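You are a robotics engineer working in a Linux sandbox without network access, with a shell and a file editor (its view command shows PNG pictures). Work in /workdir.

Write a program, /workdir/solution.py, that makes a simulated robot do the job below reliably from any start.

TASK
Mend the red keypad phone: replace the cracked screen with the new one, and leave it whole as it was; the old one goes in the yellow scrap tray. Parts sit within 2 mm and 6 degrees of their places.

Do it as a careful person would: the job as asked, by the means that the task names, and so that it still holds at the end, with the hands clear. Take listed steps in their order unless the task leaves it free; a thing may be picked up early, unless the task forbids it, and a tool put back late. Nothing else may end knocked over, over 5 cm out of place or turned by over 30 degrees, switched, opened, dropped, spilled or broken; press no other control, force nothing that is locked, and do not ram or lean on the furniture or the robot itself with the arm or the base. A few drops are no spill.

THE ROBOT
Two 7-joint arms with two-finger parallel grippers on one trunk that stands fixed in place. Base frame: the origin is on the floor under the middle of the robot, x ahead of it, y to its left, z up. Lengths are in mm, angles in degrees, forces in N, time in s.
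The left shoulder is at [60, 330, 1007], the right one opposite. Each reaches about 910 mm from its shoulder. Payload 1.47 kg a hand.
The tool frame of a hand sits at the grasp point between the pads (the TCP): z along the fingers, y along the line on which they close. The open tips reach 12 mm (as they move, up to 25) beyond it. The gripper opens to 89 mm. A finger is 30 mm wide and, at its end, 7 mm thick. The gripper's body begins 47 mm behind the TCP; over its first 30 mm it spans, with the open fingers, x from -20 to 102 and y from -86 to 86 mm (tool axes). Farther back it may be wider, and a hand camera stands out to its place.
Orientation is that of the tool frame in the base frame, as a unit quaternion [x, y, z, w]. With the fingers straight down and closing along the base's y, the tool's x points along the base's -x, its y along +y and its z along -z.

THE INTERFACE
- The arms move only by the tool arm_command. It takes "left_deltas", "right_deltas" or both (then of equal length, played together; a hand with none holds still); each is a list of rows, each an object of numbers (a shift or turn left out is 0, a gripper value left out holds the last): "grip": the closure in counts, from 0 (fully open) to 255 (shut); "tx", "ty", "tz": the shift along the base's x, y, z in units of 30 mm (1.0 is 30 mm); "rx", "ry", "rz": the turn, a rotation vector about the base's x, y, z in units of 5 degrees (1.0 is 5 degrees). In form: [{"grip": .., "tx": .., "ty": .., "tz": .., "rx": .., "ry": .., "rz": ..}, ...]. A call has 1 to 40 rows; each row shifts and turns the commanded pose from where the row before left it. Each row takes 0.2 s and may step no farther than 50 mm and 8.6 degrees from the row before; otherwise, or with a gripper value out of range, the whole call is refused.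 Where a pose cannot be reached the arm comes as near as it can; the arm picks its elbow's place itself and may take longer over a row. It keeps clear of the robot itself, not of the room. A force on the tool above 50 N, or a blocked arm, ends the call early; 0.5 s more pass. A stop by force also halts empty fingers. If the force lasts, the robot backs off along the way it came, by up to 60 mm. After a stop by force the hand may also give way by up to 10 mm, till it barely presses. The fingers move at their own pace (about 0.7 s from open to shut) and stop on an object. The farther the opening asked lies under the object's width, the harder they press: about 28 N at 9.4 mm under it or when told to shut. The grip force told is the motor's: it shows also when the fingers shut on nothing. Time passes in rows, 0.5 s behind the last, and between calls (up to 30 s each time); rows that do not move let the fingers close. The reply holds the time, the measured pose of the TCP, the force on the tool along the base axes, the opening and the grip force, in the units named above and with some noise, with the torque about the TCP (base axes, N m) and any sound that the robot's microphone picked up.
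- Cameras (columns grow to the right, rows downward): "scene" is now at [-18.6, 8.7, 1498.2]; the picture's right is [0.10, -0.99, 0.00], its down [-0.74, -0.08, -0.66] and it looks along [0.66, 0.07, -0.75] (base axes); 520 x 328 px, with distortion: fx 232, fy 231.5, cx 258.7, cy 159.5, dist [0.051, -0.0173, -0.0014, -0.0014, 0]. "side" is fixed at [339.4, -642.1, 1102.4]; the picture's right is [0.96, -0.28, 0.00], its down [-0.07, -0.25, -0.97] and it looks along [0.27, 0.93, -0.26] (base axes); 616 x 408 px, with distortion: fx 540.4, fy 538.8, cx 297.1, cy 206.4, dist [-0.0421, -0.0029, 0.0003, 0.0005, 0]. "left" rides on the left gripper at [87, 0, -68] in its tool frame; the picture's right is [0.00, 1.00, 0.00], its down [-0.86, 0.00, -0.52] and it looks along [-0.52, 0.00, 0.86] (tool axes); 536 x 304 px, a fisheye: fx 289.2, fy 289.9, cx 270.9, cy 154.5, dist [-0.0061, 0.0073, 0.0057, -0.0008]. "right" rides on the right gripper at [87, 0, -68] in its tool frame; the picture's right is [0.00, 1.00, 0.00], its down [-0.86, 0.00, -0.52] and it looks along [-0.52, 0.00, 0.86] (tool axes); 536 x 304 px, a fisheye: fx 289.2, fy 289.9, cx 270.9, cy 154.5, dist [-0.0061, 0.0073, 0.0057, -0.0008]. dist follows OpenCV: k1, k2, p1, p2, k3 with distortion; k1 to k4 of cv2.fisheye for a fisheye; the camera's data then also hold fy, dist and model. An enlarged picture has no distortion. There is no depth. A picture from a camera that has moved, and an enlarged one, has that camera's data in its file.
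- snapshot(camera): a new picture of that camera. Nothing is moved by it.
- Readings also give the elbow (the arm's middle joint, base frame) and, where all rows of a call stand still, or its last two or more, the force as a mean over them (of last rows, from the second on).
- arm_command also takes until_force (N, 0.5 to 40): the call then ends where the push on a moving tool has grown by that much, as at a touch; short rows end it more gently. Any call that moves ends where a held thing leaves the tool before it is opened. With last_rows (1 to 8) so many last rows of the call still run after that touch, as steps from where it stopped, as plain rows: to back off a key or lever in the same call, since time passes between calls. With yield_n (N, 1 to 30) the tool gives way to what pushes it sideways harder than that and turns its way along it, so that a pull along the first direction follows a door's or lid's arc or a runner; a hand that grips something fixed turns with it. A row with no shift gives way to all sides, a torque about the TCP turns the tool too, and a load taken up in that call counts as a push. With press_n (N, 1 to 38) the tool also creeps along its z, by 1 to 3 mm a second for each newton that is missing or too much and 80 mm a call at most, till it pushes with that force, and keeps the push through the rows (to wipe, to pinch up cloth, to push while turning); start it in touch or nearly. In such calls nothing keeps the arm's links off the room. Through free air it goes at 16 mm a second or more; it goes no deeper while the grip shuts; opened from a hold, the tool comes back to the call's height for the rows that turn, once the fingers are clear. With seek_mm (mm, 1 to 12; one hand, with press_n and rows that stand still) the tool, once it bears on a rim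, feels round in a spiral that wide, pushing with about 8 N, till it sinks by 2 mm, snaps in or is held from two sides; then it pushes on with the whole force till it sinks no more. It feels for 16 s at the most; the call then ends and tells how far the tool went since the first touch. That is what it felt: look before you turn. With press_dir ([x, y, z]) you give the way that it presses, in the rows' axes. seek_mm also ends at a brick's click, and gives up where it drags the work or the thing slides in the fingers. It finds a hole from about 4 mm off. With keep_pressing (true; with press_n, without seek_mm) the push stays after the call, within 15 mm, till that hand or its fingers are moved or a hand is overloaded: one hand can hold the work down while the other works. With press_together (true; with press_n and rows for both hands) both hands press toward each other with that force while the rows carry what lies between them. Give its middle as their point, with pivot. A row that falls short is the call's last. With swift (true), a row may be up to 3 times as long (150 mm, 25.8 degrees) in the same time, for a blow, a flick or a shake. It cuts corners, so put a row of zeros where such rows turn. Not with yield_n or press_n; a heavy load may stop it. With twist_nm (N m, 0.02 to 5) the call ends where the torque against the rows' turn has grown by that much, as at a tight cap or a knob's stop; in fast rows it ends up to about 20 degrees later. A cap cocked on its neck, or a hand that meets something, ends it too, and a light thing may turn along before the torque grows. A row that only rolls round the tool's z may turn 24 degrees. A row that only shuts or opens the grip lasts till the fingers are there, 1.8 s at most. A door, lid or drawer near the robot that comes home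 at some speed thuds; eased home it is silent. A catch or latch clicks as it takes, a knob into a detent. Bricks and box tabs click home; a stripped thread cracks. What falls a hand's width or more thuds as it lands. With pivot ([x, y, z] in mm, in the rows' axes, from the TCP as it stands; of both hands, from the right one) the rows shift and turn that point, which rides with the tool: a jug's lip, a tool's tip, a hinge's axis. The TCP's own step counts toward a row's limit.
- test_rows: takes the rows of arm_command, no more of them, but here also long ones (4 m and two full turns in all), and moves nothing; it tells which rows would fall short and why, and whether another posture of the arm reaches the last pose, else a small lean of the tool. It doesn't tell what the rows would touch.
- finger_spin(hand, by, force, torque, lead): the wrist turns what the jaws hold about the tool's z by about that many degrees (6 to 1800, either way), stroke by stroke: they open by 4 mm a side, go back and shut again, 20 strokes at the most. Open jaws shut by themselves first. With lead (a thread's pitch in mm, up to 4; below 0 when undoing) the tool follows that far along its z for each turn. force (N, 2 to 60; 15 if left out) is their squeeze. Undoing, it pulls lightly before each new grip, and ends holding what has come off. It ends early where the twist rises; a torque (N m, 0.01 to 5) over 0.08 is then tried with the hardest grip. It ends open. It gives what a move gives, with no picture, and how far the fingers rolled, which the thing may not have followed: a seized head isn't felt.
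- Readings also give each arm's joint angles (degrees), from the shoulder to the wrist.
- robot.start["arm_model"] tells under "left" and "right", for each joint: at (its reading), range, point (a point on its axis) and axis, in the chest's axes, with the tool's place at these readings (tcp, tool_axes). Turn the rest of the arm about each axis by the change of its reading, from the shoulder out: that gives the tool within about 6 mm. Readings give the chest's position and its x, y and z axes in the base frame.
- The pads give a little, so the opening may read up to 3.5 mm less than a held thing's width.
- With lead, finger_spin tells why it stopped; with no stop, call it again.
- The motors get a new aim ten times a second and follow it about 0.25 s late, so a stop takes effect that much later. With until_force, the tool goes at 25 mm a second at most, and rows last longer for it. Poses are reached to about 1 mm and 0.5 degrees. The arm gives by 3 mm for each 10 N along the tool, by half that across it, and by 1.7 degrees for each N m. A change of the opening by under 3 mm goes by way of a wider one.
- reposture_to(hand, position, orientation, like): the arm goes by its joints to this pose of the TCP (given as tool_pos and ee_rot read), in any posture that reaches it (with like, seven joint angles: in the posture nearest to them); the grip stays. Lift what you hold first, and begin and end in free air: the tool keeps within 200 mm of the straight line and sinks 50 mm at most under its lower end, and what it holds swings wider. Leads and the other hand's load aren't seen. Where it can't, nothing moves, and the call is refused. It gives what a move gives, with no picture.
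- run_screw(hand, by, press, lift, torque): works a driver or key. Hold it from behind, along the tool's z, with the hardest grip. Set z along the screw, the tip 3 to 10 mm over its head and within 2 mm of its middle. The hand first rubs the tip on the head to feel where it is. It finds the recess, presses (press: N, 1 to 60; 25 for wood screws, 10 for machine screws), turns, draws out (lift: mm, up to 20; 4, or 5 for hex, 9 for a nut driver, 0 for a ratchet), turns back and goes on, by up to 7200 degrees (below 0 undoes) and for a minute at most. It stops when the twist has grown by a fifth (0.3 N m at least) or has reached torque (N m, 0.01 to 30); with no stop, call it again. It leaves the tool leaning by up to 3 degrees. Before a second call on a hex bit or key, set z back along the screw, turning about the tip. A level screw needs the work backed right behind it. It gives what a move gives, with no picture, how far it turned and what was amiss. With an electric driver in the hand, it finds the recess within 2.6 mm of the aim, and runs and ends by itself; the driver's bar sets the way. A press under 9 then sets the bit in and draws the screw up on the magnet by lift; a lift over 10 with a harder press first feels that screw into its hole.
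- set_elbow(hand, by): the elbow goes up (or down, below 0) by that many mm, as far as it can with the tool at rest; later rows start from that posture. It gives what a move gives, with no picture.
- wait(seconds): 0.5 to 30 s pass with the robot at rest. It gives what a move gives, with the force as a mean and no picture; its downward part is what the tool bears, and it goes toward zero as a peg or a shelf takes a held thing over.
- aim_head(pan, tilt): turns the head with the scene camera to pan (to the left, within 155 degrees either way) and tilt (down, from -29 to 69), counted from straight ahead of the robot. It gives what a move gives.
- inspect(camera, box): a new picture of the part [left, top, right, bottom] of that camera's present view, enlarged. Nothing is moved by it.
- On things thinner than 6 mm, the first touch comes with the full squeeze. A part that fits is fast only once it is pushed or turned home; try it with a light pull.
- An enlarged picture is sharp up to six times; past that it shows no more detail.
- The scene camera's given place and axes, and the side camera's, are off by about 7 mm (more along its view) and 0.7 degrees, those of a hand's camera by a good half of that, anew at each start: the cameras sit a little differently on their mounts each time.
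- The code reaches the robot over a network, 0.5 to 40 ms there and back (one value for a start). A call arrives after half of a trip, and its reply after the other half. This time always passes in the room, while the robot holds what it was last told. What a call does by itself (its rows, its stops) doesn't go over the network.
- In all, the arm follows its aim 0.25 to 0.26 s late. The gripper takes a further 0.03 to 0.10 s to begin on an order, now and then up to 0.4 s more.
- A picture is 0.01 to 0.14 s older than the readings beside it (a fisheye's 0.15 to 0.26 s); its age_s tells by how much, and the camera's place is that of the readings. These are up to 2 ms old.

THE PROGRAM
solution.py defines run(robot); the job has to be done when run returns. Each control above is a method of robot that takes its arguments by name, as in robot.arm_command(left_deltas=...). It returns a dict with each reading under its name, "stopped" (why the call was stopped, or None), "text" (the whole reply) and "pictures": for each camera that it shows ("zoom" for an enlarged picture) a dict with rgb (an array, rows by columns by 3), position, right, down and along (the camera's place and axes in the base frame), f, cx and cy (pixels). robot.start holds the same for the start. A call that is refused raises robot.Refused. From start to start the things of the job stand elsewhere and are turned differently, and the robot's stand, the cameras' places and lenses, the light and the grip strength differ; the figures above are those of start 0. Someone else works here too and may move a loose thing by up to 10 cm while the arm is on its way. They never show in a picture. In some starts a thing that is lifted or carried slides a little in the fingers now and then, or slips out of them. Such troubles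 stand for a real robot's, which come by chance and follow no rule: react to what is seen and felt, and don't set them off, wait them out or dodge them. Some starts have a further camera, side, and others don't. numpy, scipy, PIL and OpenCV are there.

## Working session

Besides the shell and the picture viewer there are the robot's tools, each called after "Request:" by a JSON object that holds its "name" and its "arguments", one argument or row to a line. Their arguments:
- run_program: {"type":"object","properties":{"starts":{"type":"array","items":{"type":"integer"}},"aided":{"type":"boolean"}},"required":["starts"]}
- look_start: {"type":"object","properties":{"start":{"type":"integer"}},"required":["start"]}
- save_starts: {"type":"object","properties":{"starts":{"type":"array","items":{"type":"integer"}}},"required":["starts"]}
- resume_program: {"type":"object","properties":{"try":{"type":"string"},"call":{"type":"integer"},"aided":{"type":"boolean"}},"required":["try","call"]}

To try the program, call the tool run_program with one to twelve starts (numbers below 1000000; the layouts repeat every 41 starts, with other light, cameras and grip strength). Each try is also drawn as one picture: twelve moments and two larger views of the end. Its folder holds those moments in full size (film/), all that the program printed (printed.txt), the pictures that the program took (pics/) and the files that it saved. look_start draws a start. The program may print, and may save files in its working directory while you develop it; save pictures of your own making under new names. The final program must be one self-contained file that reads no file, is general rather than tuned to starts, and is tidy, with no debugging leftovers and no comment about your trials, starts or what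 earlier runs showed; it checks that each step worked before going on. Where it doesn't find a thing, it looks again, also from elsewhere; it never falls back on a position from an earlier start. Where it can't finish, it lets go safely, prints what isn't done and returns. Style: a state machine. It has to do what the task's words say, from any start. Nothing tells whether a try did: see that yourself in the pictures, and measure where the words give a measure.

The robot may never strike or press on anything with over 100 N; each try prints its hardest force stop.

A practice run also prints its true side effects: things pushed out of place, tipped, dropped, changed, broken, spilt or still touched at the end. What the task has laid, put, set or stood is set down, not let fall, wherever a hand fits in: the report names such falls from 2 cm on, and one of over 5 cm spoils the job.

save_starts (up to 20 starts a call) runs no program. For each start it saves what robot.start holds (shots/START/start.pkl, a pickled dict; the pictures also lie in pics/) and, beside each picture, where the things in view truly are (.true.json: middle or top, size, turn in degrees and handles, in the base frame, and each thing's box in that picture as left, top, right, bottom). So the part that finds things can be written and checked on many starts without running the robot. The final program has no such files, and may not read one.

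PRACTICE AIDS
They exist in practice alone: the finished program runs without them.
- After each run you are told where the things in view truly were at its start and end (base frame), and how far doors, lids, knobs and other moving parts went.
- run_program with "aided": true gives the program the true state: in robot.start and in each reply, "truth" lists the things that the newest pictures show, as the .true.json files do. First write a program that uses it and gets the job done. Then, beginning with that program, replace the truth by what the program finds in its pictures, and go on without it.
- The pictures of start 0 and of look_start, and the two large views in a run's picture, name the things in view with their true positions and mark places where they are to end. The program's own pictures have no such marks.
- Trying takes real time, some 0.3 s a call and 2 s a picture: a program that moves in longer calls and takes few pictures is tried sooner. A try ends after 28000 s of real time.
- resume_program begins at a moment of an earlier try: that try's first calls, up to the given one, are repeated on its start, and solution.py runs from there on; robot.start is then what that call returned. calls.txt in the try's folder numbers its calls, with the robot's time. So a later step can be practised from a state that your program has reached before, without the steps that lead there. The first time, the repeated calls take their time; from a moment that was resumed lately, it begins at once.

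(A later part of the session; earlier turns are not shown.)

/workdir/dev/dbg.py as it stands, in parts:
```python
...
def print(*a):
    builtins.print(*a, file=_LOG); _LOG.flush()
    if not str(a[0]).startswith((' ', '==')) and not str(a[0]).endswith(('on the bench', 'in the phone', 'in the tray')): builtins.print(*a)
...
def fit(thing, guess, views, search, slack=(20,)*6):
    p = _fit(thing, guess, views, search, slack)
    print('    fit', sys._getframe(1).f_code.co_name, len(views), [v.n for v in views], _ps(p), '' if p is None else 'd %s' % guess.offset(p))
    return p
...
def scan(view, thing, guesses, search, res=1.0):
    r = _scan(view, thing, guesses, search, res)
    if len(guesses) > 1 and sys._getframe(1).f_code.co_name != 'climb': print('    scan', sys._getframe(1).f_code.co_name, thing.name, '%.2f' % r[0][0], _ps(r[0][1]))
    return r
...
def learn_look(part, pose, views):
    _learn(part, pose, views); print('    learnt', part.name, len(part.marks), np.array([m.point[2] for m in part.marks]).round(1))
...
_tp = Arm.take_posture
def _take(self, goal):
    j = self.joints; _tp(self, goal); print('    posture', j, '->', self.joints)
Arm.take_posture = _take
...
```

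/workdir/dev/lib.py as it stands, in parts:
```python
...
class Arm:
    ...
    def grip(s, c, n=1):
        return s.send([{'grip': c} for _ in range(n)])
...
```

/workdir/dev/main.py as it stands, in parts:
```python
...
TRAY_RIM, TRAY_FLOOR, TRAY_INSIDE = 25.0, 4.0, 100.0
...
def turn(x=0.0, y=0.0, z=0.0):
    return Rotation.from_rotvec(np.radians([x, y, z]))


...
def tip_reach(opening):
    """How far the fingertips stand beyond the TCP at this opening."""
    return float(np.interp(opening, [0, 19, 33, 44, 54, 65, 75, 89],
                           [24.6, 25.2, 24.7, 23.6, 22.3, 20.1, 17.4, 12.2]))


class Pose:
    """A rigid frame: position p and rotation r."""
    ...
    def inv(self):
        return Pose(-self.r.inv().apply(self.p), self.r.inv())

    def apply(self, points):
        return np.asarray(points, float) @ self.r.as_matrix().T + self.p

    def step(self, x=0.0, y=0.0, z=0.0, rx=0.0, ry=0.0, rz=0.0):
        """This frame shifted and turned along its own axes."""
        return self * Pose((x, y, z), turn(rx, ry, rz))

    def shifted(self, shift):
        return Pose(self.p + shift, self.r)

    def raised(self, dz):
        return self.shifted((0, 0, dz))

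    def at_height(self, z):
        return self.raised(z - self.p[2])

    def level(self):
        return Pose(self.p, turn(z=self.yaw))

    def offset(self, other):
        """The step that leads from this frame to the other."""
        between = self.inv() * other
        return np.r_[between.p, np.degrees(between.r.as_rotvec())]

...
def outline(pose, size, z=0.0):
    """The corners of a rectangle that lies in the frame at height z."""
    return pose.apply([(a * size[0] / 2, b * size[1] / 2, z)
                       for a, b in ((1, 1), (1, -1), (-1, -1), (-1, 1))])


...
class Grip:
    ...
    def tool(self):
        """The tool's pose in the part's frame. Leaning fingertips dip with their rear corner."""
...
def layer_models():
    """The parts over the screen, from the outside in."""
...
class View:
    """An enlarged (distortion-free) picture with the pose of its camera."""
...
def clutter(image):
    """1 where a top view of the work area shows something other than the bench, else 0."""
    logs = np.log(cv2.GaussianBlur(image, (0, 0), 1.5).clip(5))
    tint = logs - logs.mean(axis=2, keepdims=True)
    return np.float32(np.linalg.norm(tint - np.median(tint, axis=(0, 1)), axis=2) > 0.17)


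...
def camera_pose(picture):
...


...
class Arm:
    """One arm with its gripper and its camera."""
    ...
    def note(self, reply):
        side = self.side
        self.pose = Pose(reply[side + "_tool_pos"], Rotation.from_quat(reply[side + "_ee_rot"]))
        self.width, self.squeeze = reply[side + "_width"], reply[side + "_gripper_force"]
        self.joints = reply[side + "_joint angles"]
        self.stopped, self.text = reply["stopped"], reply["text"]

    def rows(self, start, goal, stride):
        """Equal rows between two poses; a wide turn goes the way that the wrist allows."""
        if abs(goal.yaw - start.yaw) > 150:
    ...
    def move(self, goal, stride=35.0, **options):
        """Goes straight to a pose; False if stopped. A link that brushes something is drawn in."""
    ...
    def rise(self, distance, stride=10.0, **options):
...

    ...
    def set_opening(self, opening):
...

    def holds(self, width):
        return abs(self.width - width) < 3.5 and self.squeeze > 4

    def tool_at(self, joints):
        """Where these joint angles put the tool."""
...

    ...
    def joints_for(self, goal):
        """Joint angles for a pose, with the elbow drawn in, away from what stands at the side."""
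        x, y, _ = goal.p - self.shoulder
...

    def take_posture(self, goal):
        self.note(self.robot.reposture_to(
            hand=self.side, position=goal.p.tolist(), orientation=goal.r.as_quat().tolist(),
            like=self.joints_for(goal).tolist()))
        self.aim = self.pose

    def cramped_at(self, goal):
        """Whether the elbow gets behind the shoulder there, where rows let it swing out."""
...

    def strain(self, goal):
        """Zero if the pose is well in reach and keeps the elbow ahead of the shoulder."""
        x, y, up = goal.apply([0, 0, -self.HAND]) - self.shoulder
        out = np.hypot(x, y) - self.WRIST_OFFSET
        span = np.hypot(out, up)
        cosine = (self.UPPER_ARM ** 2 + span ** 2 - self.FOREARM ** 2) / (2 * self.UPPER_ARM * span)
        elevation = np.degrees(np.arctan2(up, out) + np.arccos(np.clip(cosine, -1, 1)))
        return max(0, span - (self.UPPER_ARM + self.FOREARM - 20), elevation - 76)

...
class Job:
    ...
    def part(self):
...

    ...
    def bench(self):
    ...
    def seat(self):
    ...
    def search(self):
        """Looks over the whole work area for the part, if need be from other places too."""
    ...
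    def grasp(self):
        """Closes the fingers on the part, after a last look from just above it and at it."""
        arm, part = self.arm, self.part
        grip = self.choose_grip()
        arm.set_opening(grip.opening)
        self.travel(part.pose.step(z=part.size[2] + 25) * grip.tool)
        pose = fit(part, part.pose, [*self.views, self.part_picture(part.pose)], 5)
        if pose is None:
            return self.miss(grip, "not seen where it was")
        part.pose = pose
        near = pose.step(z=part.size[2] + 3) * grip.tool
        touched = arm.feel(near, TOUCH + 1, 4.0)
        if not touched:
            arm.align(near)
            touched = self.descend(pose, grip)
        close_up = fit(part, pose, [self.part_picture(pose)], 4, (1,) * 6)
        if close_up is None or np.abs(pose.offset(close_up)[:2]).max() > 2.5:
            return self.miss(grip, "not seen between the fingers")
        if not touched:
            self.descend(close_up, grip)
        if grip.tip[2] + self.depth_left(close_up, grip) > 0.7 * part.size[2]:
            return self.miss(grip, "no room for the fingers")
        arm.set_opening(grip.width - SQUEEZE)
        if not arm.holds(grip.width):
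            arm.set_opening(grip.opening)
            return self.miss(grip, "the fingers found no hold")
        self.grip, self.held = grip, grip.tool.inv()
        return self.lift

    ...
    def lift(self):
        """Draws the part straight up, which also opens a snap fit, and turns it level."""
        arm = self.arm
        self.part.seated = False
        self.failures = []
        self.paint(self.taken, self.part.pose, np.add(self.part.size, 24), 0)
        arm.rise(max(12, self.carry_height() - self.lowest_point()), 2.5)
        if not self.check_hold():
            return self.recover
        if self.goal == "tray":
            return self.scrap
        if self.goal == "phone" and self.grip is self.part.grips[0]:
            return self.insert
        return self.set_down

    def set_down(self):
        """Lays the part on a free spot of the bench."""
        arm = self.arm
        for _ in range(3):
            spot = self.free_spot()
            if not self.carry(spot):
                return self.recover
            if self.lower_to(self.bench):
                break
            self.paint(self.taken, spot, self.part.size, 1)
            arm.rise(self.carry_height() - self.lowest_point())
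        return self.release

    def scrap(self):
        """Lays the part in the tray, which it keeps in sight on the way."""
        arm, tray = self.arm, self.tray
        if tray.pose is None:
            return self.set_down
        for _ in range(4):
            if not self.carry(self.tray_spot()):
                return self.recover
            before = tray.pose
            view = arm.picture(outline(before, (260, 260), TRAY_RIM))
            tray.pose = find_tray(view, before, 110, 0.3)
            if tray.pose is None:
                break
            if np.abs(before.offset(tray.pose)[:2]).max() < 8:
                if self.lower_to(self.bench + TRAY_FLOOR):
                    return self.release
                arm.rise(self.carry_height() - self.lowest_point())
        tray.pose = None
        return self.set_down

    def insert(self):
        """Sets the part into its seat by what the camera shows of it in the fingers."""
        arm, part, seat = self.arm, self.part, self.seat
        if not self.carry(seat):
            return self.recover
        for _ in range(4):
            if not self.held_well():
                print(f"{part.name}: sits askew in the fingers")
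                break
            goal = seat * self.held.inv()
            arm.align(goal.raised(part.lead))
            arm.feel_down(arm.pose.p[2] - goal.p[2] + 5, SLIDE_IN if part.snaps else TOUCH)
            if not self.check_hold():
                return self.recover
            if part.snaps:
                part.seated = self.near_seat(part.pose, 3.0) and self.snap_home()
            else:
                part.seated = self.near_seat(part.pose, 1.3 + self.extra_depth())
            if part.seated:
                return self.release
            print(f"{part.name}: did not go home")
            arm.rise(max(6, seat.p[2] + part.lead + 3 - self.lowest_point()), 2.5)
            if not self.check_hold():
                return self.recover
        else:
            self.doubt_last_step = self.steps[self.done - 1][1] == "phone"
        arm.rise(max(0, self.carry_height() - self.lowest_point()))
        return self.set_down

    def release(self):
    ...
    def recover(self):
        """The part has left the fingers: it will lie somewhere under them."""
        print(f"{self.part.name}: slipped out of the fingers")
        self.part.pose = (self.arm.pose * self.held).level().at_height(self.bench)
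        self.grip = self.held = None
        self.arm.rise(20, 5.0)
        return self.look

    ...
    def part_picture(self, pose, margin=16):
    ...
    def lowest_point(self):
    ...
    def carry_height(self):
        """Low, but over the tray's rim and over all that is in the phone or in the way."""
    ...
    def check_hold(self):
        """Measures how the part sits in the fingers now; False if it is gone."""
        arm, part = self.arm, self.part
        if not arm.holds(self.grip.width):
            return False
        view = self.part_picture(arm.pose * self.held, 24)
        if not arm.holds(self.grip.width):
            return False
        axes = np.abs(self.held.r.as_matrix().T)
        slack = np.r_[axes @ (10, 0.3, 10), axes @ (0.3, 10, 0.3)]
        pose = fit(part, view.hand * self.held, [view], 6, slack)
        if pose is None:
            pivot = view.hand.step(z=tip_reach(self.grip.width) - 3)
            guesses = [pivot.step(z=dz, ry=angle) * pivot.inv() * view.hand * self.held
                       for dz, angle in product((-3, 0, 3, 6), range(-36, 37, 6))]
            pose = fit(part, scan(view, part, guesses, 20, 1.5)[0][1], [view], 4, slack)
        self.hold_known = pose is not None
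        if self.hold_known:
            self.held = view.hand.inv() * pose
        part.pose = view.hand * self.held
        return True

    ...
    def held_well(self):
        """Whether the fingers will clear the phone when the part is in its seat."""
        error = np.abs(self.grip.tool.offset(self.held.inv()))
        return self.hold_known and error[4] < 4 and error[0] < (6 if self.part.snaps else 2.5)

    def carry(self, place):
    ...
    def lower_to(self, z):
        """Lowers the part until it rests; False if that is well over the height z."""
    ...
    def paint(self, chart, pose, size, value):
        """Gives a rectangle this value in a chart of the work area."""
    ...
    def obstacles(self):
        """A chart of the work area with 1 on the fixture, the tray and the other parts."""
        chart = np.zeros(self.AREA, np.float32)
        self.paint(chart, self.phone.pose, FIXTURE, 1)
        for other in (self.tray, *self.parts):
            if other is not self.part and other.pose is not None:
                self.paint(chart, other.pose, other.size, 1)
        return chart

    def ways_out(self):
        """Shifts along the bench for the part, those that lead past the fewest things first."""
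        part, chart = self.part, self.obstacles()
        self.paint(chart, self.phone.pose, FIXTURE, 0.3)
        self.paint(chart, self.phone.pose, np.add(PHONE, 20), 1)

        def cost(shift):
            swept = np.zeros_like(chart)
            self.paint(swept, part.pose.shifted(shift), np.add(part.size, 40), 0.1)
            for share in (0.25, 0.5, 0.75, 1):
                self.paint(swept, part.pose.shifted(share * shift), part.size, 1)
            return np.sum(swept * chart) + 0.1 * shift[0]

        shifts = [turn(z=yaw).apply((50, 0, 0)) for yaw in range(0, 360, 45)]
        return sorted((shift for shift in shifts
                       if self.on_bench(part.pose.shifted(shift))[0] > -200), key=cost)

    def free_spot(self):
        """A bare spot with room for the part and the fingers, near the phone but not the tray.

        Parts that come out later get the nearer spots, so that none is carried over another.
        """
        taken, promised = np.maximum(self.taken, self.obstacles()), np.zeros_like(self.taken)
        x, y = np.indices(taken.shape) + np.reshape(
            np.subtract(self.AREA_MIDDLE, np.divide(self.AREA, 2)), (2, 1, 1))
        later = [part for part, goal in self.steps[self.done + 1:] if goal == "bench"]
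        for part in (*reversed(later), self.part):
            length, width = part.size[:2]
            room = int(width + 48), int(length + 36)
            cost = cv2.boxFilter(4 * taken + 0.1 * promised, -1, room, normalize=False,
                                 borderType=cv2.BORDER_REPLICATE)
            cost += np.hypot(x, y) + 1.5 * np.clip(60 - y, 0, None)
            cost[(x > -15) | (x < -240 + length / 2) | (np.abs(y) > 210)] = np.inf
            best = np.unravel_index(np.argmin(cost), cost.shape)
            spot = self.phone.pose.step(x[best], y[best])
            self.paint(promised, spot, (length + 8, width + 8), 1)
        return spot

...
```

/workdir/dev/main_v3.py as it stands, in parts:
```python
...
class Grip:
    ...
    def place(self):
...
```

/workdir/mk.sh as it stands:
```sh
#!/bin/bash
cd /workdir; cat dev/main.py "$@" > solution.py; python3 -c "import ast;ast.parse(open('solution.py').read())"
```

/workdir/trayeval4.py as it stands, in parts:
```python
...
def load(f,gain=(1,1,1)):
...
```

View /workdir/m.png

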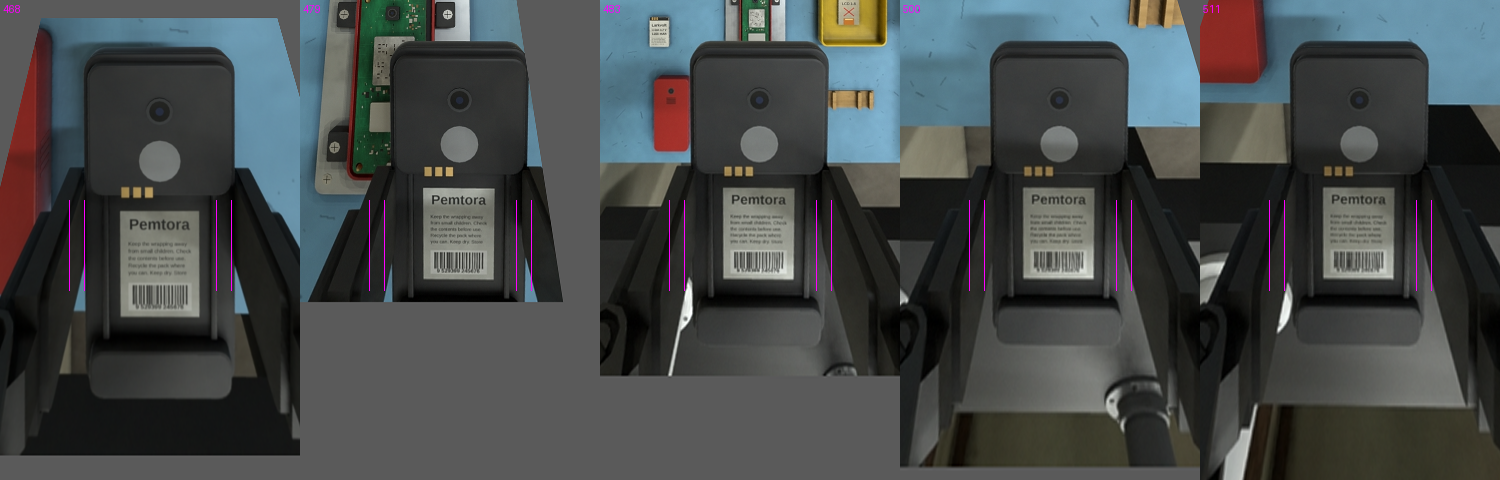

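View /workdir/runs/036_start27182/film.png

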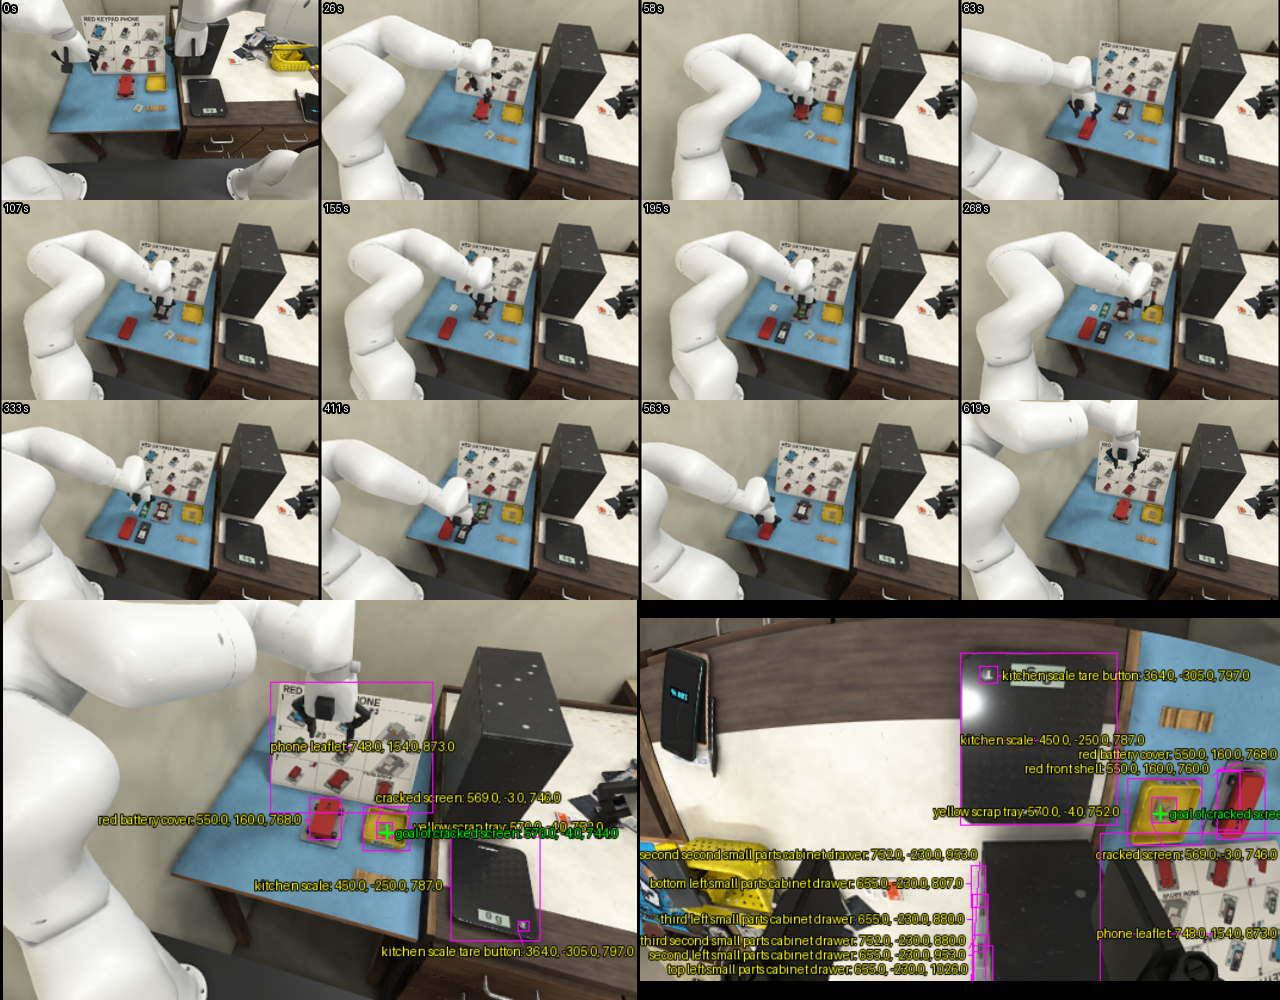

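```bash
cd /workdir && python3 where.py 034_start4100 228 335 250 >/dev/null && cp m.png m1.png && python3 where.py 034_start14142 290 500 215 > /dev/null && cp m.png m2.png; python3 - <<'E'
import glob,re
L={}
for d in sorted(glob.glob('/workdir/runs/*')):
    try: t=open(d+'/printed.txt').read()
    except: continue
    m=re.search(r'found at \[(.*?)\]',t)
    if m:
        p=[round(float(x),-1) for x in m.group(1).split()]
        L.setdefault((p[0],p[1]),set()).add(int(d.split('start')[1])%41)
for k in sorted(L): print(k,sorted(L[k]))
E
```

```text
(550.0, 160.0) [5, 13, 27, 34, 35, 40]
(550.0, 210.0) [31]
(600.0, 160.0) [9, 19, 25]
(600.0, 210.0) [20, 29]
(600.0, 260.0) [2, 15, 36, 39]
(650.0, 160.0) [14, 16, 21, 23, 37]
(650.0, 210.0) [10, 26, 30]
(650.0, 260.0) [24]
(700.0, 160.0) [0, 1, 4, 7, 17, 18, 32, 33]
(700.0, 210.0) [6, 8, 11, 22, 28, 38]
(700.0, 260.0) [3]
(750.0, 260.0) [12]
```

View /workdir/m1.png

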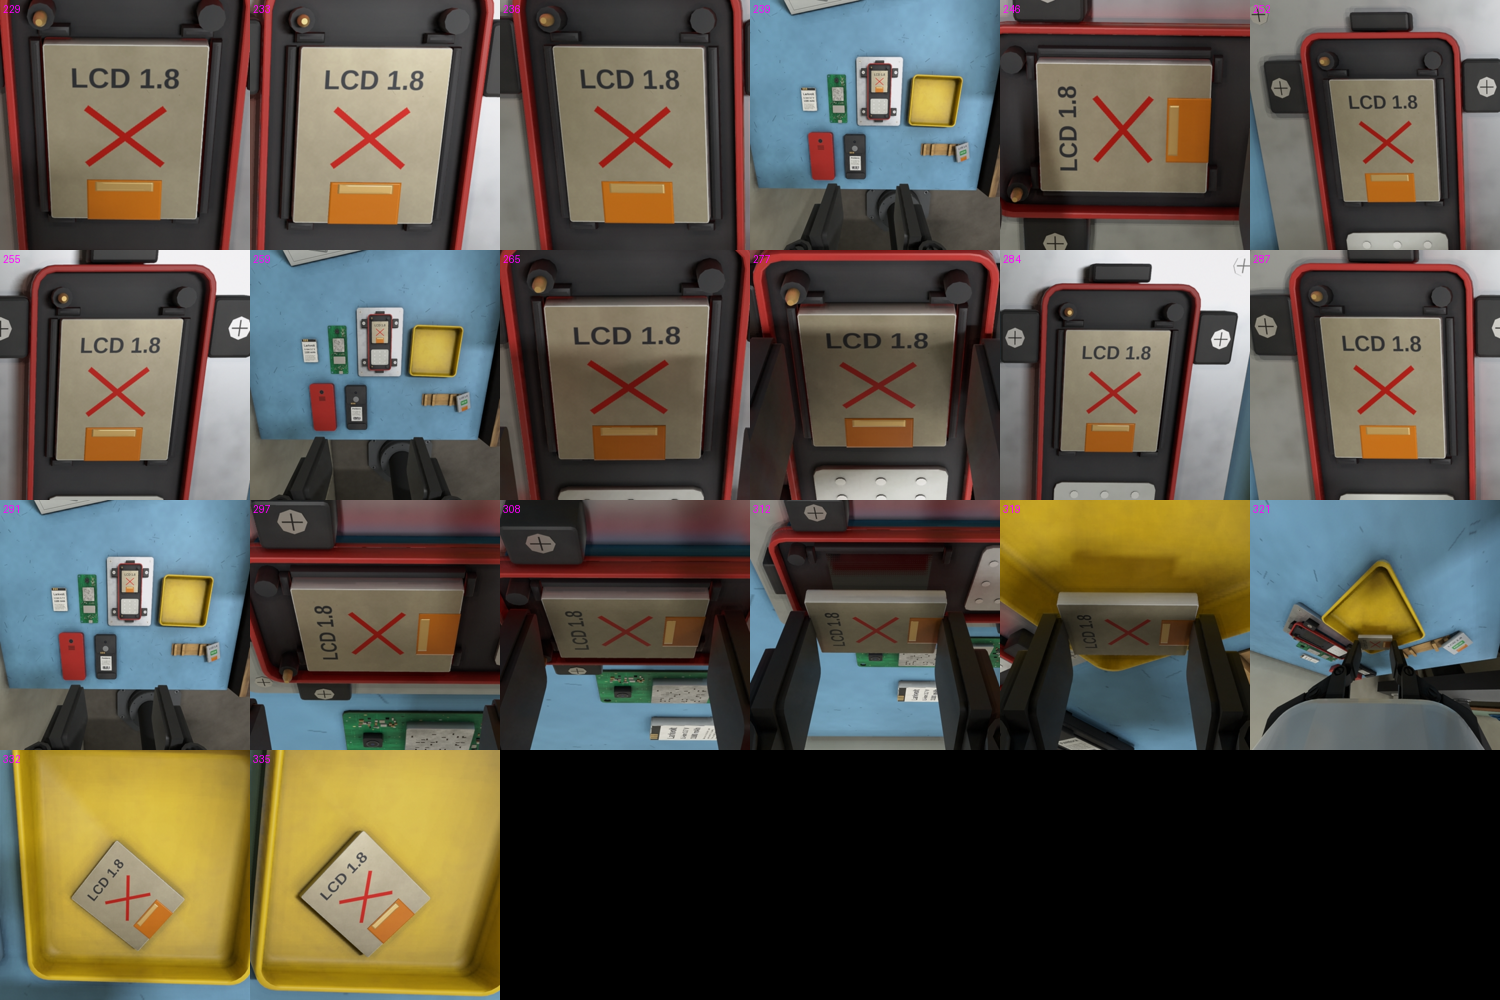

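View /workdir/m2.png

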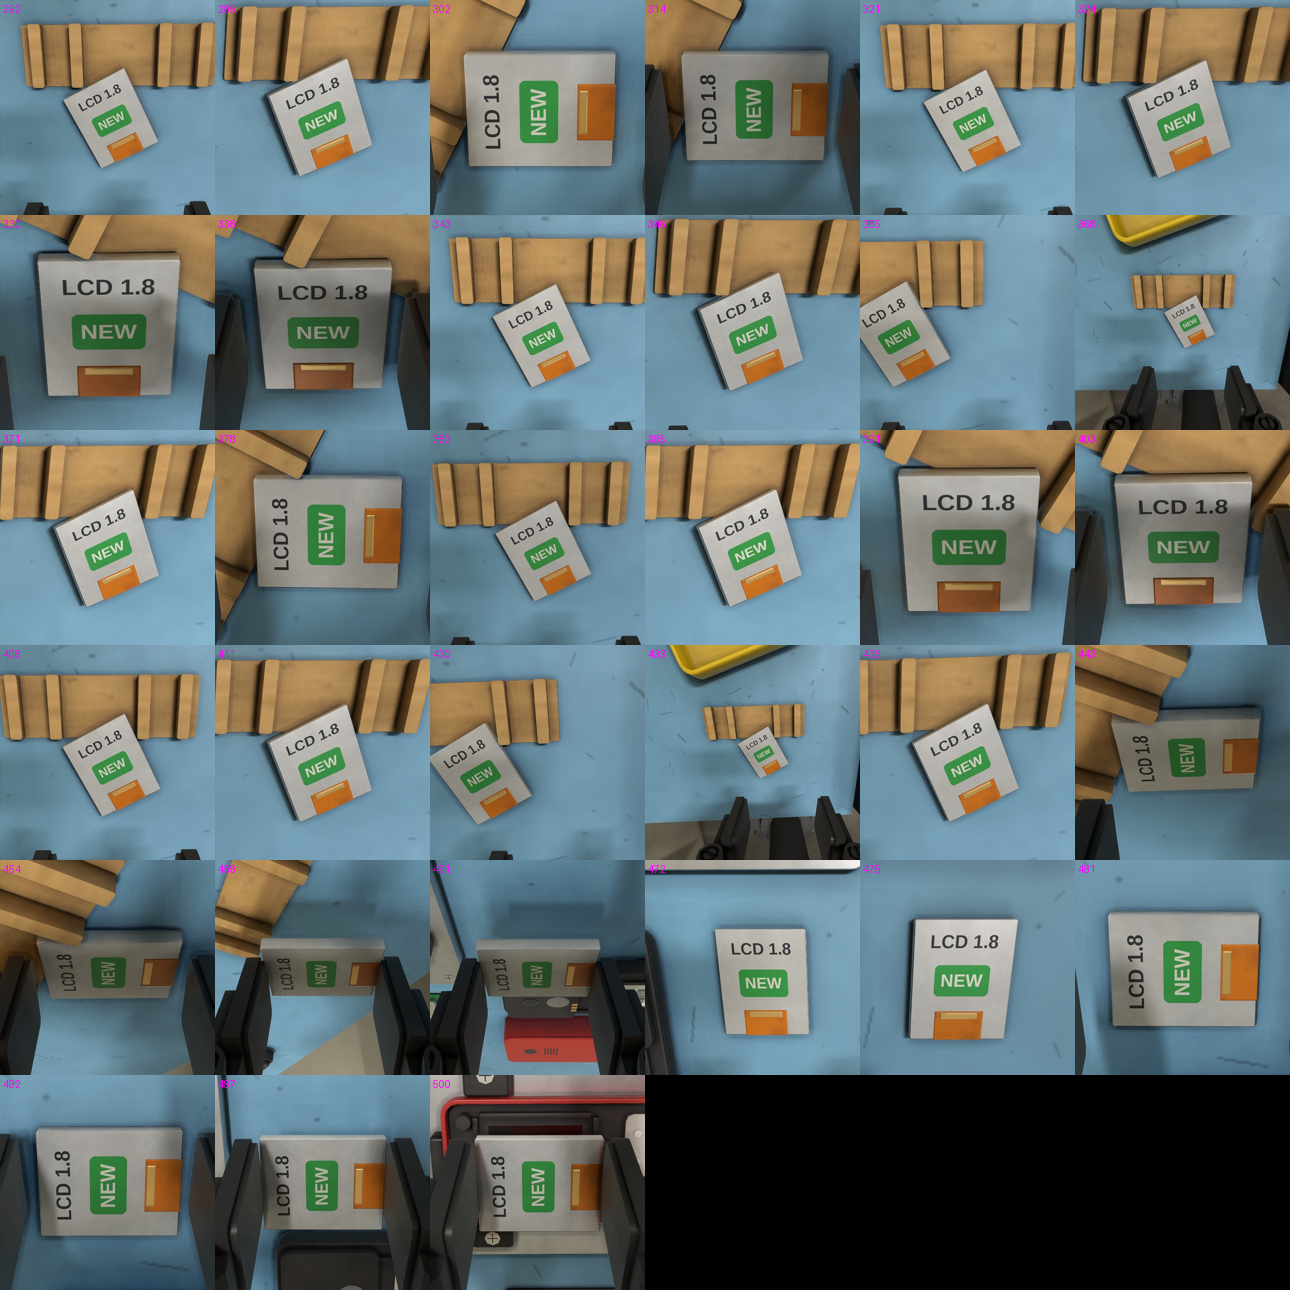

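```bash
cd /workdir && ls shots | head -50 | tr '\n' ' '; cat > t.py <<'E'
import sys,pickle,glob,numpy as np
sys.path.insert(0,'dev')
from main import *
np.set_printoptions(precision=1,suppress=True,linewidth=200)
class R: pass
r=R(); r.start=pickle.load(open(sorted(glob.glob('shots/*/start.pkl'))[0],'rb'))
a=Arm(r,'left')
def ik(goal,q0):
    q0=np.array(q0,float)
    return least_squares(lambda q:np.r_[30*goal.offset(a.tool_at(q)),q-q0],q0).x
def rows(q,goal,n=8):
    s=a.tool_at(q)
    for t in np.linspace(0,1,n+1)[1:]: q=ik(Pose(s.p+t*(goal.p-s.p),goal.r),q)
    return q
def elbow(q):
    m=a.model; pose=a.chest
    for ang,at,pt,ax in list(zip(q,m['at'],m['point'],m['axis']))[:3]:
        rr=turn(*np.multiply(ax,ang-at)); pose=pose*Pose(pt-rr.apply(pt),rr)
    return pose.apply(m['point'][3])
q0=[43.2,23.7,-25.1,116.7,14.3,42.1,9.8]; s=a.tool_at(q0); print(s.p)
for spot in ((396,304),(393,215),(440,310),(440,350)):
  goal=Pose((*spot,s.p[2]),s.r); high=goal.at_height(850)
  print(spot,'j2 high',a.joints_for(high)[:4])
  qe=rows(q0,goal); qh=rows(qe,high); print('  plain: end',qe[:4],elbow(qe),'high',qh[:4],elbow(qh))
  for f in (0,0.5,0.7,1):
    mid=Pose(s.p+f*(goal.p-s.p),s.r); q1=rows(q0,mid) if f else np.array(q0); q2=ik(mid,a.joints_for(high))
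    dev=np.array([outline(a.tool_at(q1+t*(q2-q1)),(125,59),20)-outline(mid,(125,59),20) for t in np.linspace(0,1,11)])
    qe=rows(q2,goal); qh=rows(qe,high)
    print('  f',f,q1[:4],'->',q2[:4],'dev min',dev.min((0,1)),'max',dev.max((0,1)),'elbow y',elbow(q1)[1].round(),elbow(qe)[1].round(),elbow(qh)[1].round())
E
python3 t.py
```

```text
0 1 10 11 12 13 14 15 16 17 18 19 2 3 4 5 6 7 8 9 [550.1 159.1 808.5]
(396, 304) j2 high [  4.5 -14.8  -0.  153.8]
  plain: end [ 36.9  -9.3 -33.9 155.8] [  74.4  356.  1303.3] high [ 35.  -17.2 -31.5 153.5] [  40.   377.6 1300.2]
  f 0 [ 43.2  23.7 -25.1 116.7] -> [ 16.3  21.5   3.1 117.1] dev min [-3.2 -0.  -7.1] max [0.  1.5 0.1] elbow y 236.0 331.0 336.0
  f 0.5 [ 44.    8.  -30.2 138.2] -> [  9.9   6.9   3.6 138.3] dev min [-1.5 -0.  -3.1] max [0.  0.2 0. ] elbow y 289.0 330.0 333.0
  f 0.7 [ 42.8   1.3 -32.3 145.7] -> [  7.5   1.1   2.8 145.7] dev min [-0.3 -0.  -0.5] max [0. 0. 0.] elbow y 316.0 329.0 332.0
  f 1 [ 36.9  -9.3 -33.9 155.8] -> [  4.5  -7.8   0.  155.9] dev min [-0. -0. -0.] max [1.3 0.3 2.7] elbow y 356.0 329.0 332.0
(393, 215) j2 high [ 19.2 -11.7   0.  150.9]
  plain: end [ 46.8  -5.7 -28.4 152.8] [  90.   334.6 1303.2] high [ 45.5 -13.1 -26.9 150.8] [  62.6  361.4 1303.1]
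  f 0 [ 43.2  23.7 -25.1 116.7] -> [ 19.3  21.5   0.  117.1] dev min [-2.6 -0.  -5.7] max [0.  1.3 0.1] elbow y 236.0 321.0 333.0
  f 0.5 [ 47.6   9.9 -28.1 135.8] -> [ 19.2   8.7   0.  135.9] dev min [-1.3 -0.  -2.7] max [-0.   0.3  0. ] elbow y 276.0 321.0 333.0
  f 0.7 [ 48.3   3.9 -28.9 142.8] -> [ 19.2   3.4   0.  142.9] dev min [-0.5 -0.  -1.1] max [-0.   0.1  0. ] elbow y 298.0 321.0 333.0
  f 1 [ 46.8  -5.7 -28.4 152.8] -> [ 19.1  -5.   -0.  152.9] dev min [-0.  -0.1 -0. ] max [0.6 0.  1.2] elbow y 335.0 321.0 333.0
(440, 310) j2 high [  3.4  -6.4  -0.4 145.5]
  plain: end [ 38.3  -0.3 -35.2 147.3] [ 111.6  328.  1300.3] high [ 37.2  -7.7 -34.4 145.4] [  80.9  351.5 1303.3]
  f 0 [ 43.2  23.7 -25.1 116.7] -> [ 16.2  21.6   3.2 117.1] dev min [-3.2 -0.  -7.2] max [0.  1.5 0.1] elbow y 236.0 327.0 331.0
  f 0.5 [ 42.3  11.7 -29.6 133.7] -> [  9.4  10.2   3.  133.9] dev min [-2.1 -0.  -4.4] max [0.  0.4 0. ] elbow y 279.0 327.0 330.0
  f 0.7 [ 41.2   7.  -31.8 139.6] -> [  6.9   5.9   2.1 139.6] dev min [-1.3 -0.1 -2.7] max [0.  0.1 0. ] elbow y 298.0 327.0 329.0
  f 1 [ 38.3  -0.3 -35.2 147.3] -> [  3.4  -0.2  -0.4 147.3] dev min [-0. -0. -0.] max [0.  0.  0.1] elbow y 328.0 327.0 329.0
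(440, 350) j2 high [ -2.6  -6.4  -0.4 145.5]
  plain: end [ 34.7  -0.3 -37.7 147.4] [ 111.4  333.5 1300.3] high [ 33.4  -8.  -36.7 145.4] [  78.4  355.5 1303.1]
  f 0 [ 43.2  23.7 -25.1 116.7] -> [ 15.   21.6   4.5 117.1] dev min [-3.5 -0.  -7.8] max [0.  1.6 0.1] elbow y 236.0 333.0 333.0
  f 0.5 [ 40.6  11.1 -30.5 134.5] -> [  5.5   9.6   4.3 134.7] dev min [-2.3 -0.  -4.7] max [0.  0.3 0. ] elbow y 284.0 333.0 332.0
  f 0.7 [ 38.8   6.4 -33.2 140.3] -> [  2.    5.3   3.1 140.4] dev min [-1.4 -0.2 -2.8] max [0. 0. 0.] elbow y 304.0 333.0 331.0
  f 1 [ 34.7  -0.3 -37.7 147.4] -> [ -2.6  -0.2  -0.4 147.4] dev min [-0. -0. -0.] max [0.1 0.  0.1] elbow y 334.0 333.0 331.0
```

```bash
cd /workdir && cp dev/main.py dev/main_v8.py && python3 - <<'E'
s=open('dev/main.py').read()
def rep(a,b,n=1):
    global s
    assert s.count(a)==n,(a,s.count(a)); s=s.replace(a,b)
# touches of the links are told
rep('''        self.stopped, self.text = reply["stopped"], reply["text"]
''','''        self.stopped, self.text = reply["stopped"], reply["text"]
        if "leant on" in self.text:
            print(f"the {side} arm has brushed something")
''')
rep('''    def holds(self, width):
        return abs(self.width - width) < 3.5 and self.squeeze > 4
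''','''    def is_empty(self):
        return self.squeeze < 2

    def holds(self, width):
        return abs(self.width - width) < 3.5 and self.squeeze > 4
''')
rep('''    def take_posture(self, goal):
        self.note(self.robot.reposture_to(
            hand=self.side, position=goal.p.tolist(), orientation=goal.r.as_quat().tolist(),
            like=self.joints_for(goal).tolist()))
        self.aim = self.pose
''','''    def take_posture(self, goal, fit_for=None):
        """Goes to a pose by the joints, with the elbow placed for that pose or a later one."""
        self.note(self.robot.reposture_to(
            hand=self.side, position=goal.p.tolist(), orientation=goal.r.as_quat().tolist(),
            like=self.joints_for(fit_for or goal).tolist()))
        self.aim = self.pose
''')
rep('''    def strain(self, goal):''','''    def glide(self, goal):
        """Goes straight to a pose; False if stopped. Short of a cramped one the elbow is placed
        anew: the upper arm is upright by then, so that the tool hardly stirs."""
        above = goal.raised(50)
        if self.cramped_at(above):
            if not self.move(goal.shifted(0.3 * (self.aim.p - goal.p)), 20.0):
                return False
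            self.take_posture(self.aim, above)
        return self.move(goal, 20.0)

    def strain(self, goal):''')
# grasp
rep('''        pose = fit(part, part.pose, [*self.views, self.part_picture(part.pose)], 5)
''','''        view = self.part_picture(part.pose)
        pose = (fit(part, part.pose, [*self.views, view], 5)
                or fit(part, part.pose, [view], 4, (1,) * 6))
''')
# rises are now part of carry
rep('''        """Lays the part on a free spot of the bench."""
        arm = self.arm
''','''        """Lays the part on a free spot of the bench."""
''')
rep('''            self.paint(self.taken, spot, self.part.size, 1)
            arm.rise(self.carry_height() - self.lowest_point())
        return self.release
''','''            self.paint(self.taken, spot, self.part.size, 1)
        return self.release
''')
rep('''            if np.abs(before.offset(tray.pose)[:2]).max() < 8:
                if self.lower_to(self.bench + TRAY_FLOOR):
                    return self.release
                arm.rise(self.carry_height() - self.lowest_point())
''','''            unmoved = np.abs(before.offset(tray.pose)[:2]).max() < 8
            if unmoved and self.lower_to(self.bench + TRAY_FLOOR):
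                return self.release
''')
rep('''        arm.rise(max(0, self.carry_height() - self.lowest_point()))
        return self.set_down
''','''        return self.set_down
''')
rep('''        self.part.pose = (self.arm.pose * self.held).level().at_height(self.bench)
''','''        self.part.pose = (self.arm.pose * self.held).level().at_height(self.bench)
        self.arm.set_opening(self.grip.opening)
''')
rep('''        if not arm.holds(self.grip.width):
            return False
''','''        if arm.is_empty():
            return False
''',2)
rep("product((-3, 0, 3, 6), range(-36, 37, 6))","product(range(-3, 13, 3), range(-36, 37, 6))")
rep('''        """Whether the fingers will clear the phone when the part is in its seat."""
        error = np.abs(self.grip.tool.offset(self.held.inv()))
        return self.hold_known and error[4] < 4 and error[0] < (6 if self.part.snaps else 2.5)
''','''        """Whether the hold is firm and the fingers will clear the phone with the part seated."""
        error = np.abs(self.grip.tool.offset(self.held.inv()))
        return (self.hold_known and self.arm.holds(self.grip.width)
                and error[4] < 4 and error[0] < (6 if self.part.snaps else 2.5))
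''')
rep('''        arm = self.arm
        goal = place.at_height(self.carry_height()) * self.held.inv()
        if abs(goal.yaw) > 130:
            goal = place.at_height(self.carry_height()).step(
                rz=np.clip(goal.yaw, -130, 130) - goal.yaw) * self.held.inv()
        arm.move(goal, 20.0)
        return self.check_hold()
''','''        arm, over = self.arm, place.at_height(self.carry_height())
        for _ in range(3):
            if self.lowest_point() < over.p[2] - 3:
                arm.rise(over.p[2] - self.lowest_point())
            yaw = (over * self.held.inv()).yaw
            arrived = arm.glide(over.step(rz=np.clip(yaw, -130, 130) - yaw) * self.held.inv())
            if not self.check_hold():
                return False
            if arrived:
                break
        return True
''')
rep('''        """A chart of the work area with 1 on the fixture, the tray and the other parts."""
        chart = np.zeros(self.AREA, np.float32)
''','''        """A chart of the work area with 1 on the fixture, the tray, the parts and all clutter."""
        chart = self.taken.copy()
''')
rep('''        part, chart = self.part, self.obstacles()
''','''        part, chart = self.part, self.obstacles()
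        self.paint(chart, part.pose, part.size, 0)
''')
rep('''        taken, promised = np.maximum(self.taken, self.obstacles()), np.zeros_like(self.taken)
''','''        taken, promised = self.obstacles(), np.zeros_like(self.taken)
''')
open('dev/main.py','w').write(s)
d=open('dev/dbg.py').read()
d=d.replace("def _take(self, goal):\n    j = self.joints; _tp(self, goal); print('    posture', j, '->', self.joints)","def _take(self, goal, fit_for=None):\n    j = self.joints; _tp(self, goal, fit_for); print('    posture' + (' HELD' if fit_for else ''), j, '->', self.joints, goal.offset(self.pose) if fit_for else '')")
open('dev/dbg.py','w').write(d)
E
awk 'length>100{print FILENAME": "FNR": "length}' dev/main.py; diff dev/main_v8.py dev/main.py | grep -c '^[<>]'; sed -n '/def set_down/,/def insert/p' dev/main.py
```

```text
71
    def set_down(self):
        """Lays the part on a free spot of the bench."""
        for _ in range(3):
            spot = self.free_spot()
            if not self.carry(spot):
                return self.recover
            if self.lower_to(self.bench):
                break
            self.paint(self.taken, spot, self.part.size, 1)
        return self.release

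    def scrap(self):
        """Lays the part in the tray, which it keeps in sight on the way."""
        arm, tray = self.arm, self.tray
        if tray.pose is None:
            return self.set_down
        for _ in range(4):
            if not self.carry(self.tray_spot()):
                return self.recover
            before = tray.pose
            view = arm.picture(outline(before, (260, 260), TRAY_RIM))
            tray.pose = find_tray(view, before, 110, 0.3)
            if tray.pose is None:
                break
            unmoved = np.abs(before.offset(tray.pose)[:2]).max() < 8
            if unmoved and self.lower_to(self.bench + TRAY_FLOOR):
                return self.release
        tray.pose = None
        return self.set_down

    def insert(self):
```

```bash
cd /workdir && grep -n "cal \|learnt\|fit grasp 4" runs/036_start27182/log.txt | cut -c1-200 | head -12; cat > t.py <<'E'
import sys,json,pickle,numpy as np
sys.path.insert(0,'dev')
from main import *
from PIL import Image
np.set_printoptions(precision=1,suppress=True,linewidth=200)
REC=pickle.load(open('runs/036_start27182/rec.pkl','rb'))
def rv(n):
    r=REC[n]; hand=Pose(r['hp'],Rotation.from_quat(r['hq'])); m=Pose(r['mp'],Rotation.from_quat(r['mq']))
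    L=r['lens']; return View(dict(rgb=r['rgb'],f=L[0,0],fy=L[1,1],cx=L[0,2],cy=L[1,2]),hand*m,hand),m
import re
log=open('runs/036_start27182/log.txt').read()
i=log.index('learnt inner frame'); ids=eval(re.search(r'fit grasp 4 (\[.*?\])',log[i:]).group(1))[:3]; print(ids)
part=layer_models()[2]; pose=Pose((550.1,160,739.5),turn(z=0.15)).step(*part.seat)
learn_look(part,pose,[rv(n)[0] for n in ids]); print(len(part.marks))
mount=rv(ids[0])[1]
ax=np.array([[0,1,0],[-0.857,0,-0.515],[-0.515,0,0.857]]).T
drawn=Pose((87,0,-68),Rotation.from_matrix(ax))
grip=part.grips[0]; held=grip.tool.inv()
for n in (468,483,500,505,511):
    f=f'runs/034_start27182/pics/{n}_zoom.json'; j=json.load(open(f)); j['rgb']=np.array(Image.open(f[:-5]+'.png').convert('RGB'))
    hand=camera_pose(j)*drawn.inv(); view=View(j,hand*mount,hand)
    axes=np.abs(held.r.as_matrix().T); slack=np.r_[axes@(10,.3,10),axes@(.3,10,.3)]
    p=fit(part,hand*held,[view],6,slack); first=p is not None
    if p is None:
        pivot=hand.step(z=tip_reach(grip.width)-3)
        guesses=[pivot.step(z=dz,ry=a)*pivot.inv()*hand*held for dz,a in product(range(-3,13,3),range(-36,37,6))]
        p=fit(part,scan(view,part,guesses,20,1.5)[0][1],[view],4,slack)
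    print(n,first,p and (hand*held).offset(p))
E
python3 t.py; ./mk.sh dev/dbg.py
```

```text
7:    cal (array([-2.59,  1.55, -3.28, -0.49, -0.12, -0.3 ]), '[550.11 159.98 739.51] r[0.   0.   0.15]')
11:    learnt cover 5 [18.3 18.3 18.3 18.3 18.3]
16:    fit grasp 4 [10, 9, 8, 11] [550.2  160.02 758.52] r[ 0.06 -0.29  0.16] d [ 0.1   0.04  0.01  0.06 -0.29  0.01]
48:    learnt battery 14 [6. 6. 6. 6. 6. 6. 6. 6. 6. 6. 6. 6. 6. 6.]
53:    fit grasp 4 [19, 18, 17, 20] [536.05 159.96 768.35] r[-0.03  0.07  0.17] d [-0.06  0.02 -0.16 -0.03  0.07  0.02]
76:    learnt inner frame 14 [16.  16.  16.  16.1 16.  16.  12.  12.  12.  12.  12.  12.  12.  12. ]
80:    fit grasp 4 [28, 27, 26, 29] [550.13 159.96 756.63] r[-0.01  0.02  0.15] d [ 0.03 -0.01  0.13 -0.01  0.02 -0.  ]
106:    learnt board 12 [4.9 4.9 4.9 4.9 4.9 4.9 1.6 1.6 1.6 1.6 1.6 1.6]
111:    fit grasp 4 [37, 36, 35, 38] [550.15 159.91 761.59] r[-0.03  0.    0.15] d [ 0.04 -0.07  0.08 -0.03  0.   -0.01]
134:    learnt cracked screen 8 [5.  5.  5.  5.  5.  4.9 4.9 5. ]
138:    fit grasp 4 [46, 45, 44, 48] [573.01 160.02 755.41] r[0.25 0.16 0.13] d [-0.09 -0.01 -0.1   0.25  0.16 -0.02]
[28, 27, 26]
14
468 True [ 0.5  0.   0.6 -0.  -0.   0.5]
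483 True [ 1.2  0.1 -8.9 -0.  -2.3  0.2]
500 True [ 1.2  0.1 -8.9  0.  -2.4  0.1]
505 True [ 1.3  0.  -8.9 -0.  -2.6  0.1]
511 True [ 1.1  0.1 -9.   0.  -2.3  0.2]
```

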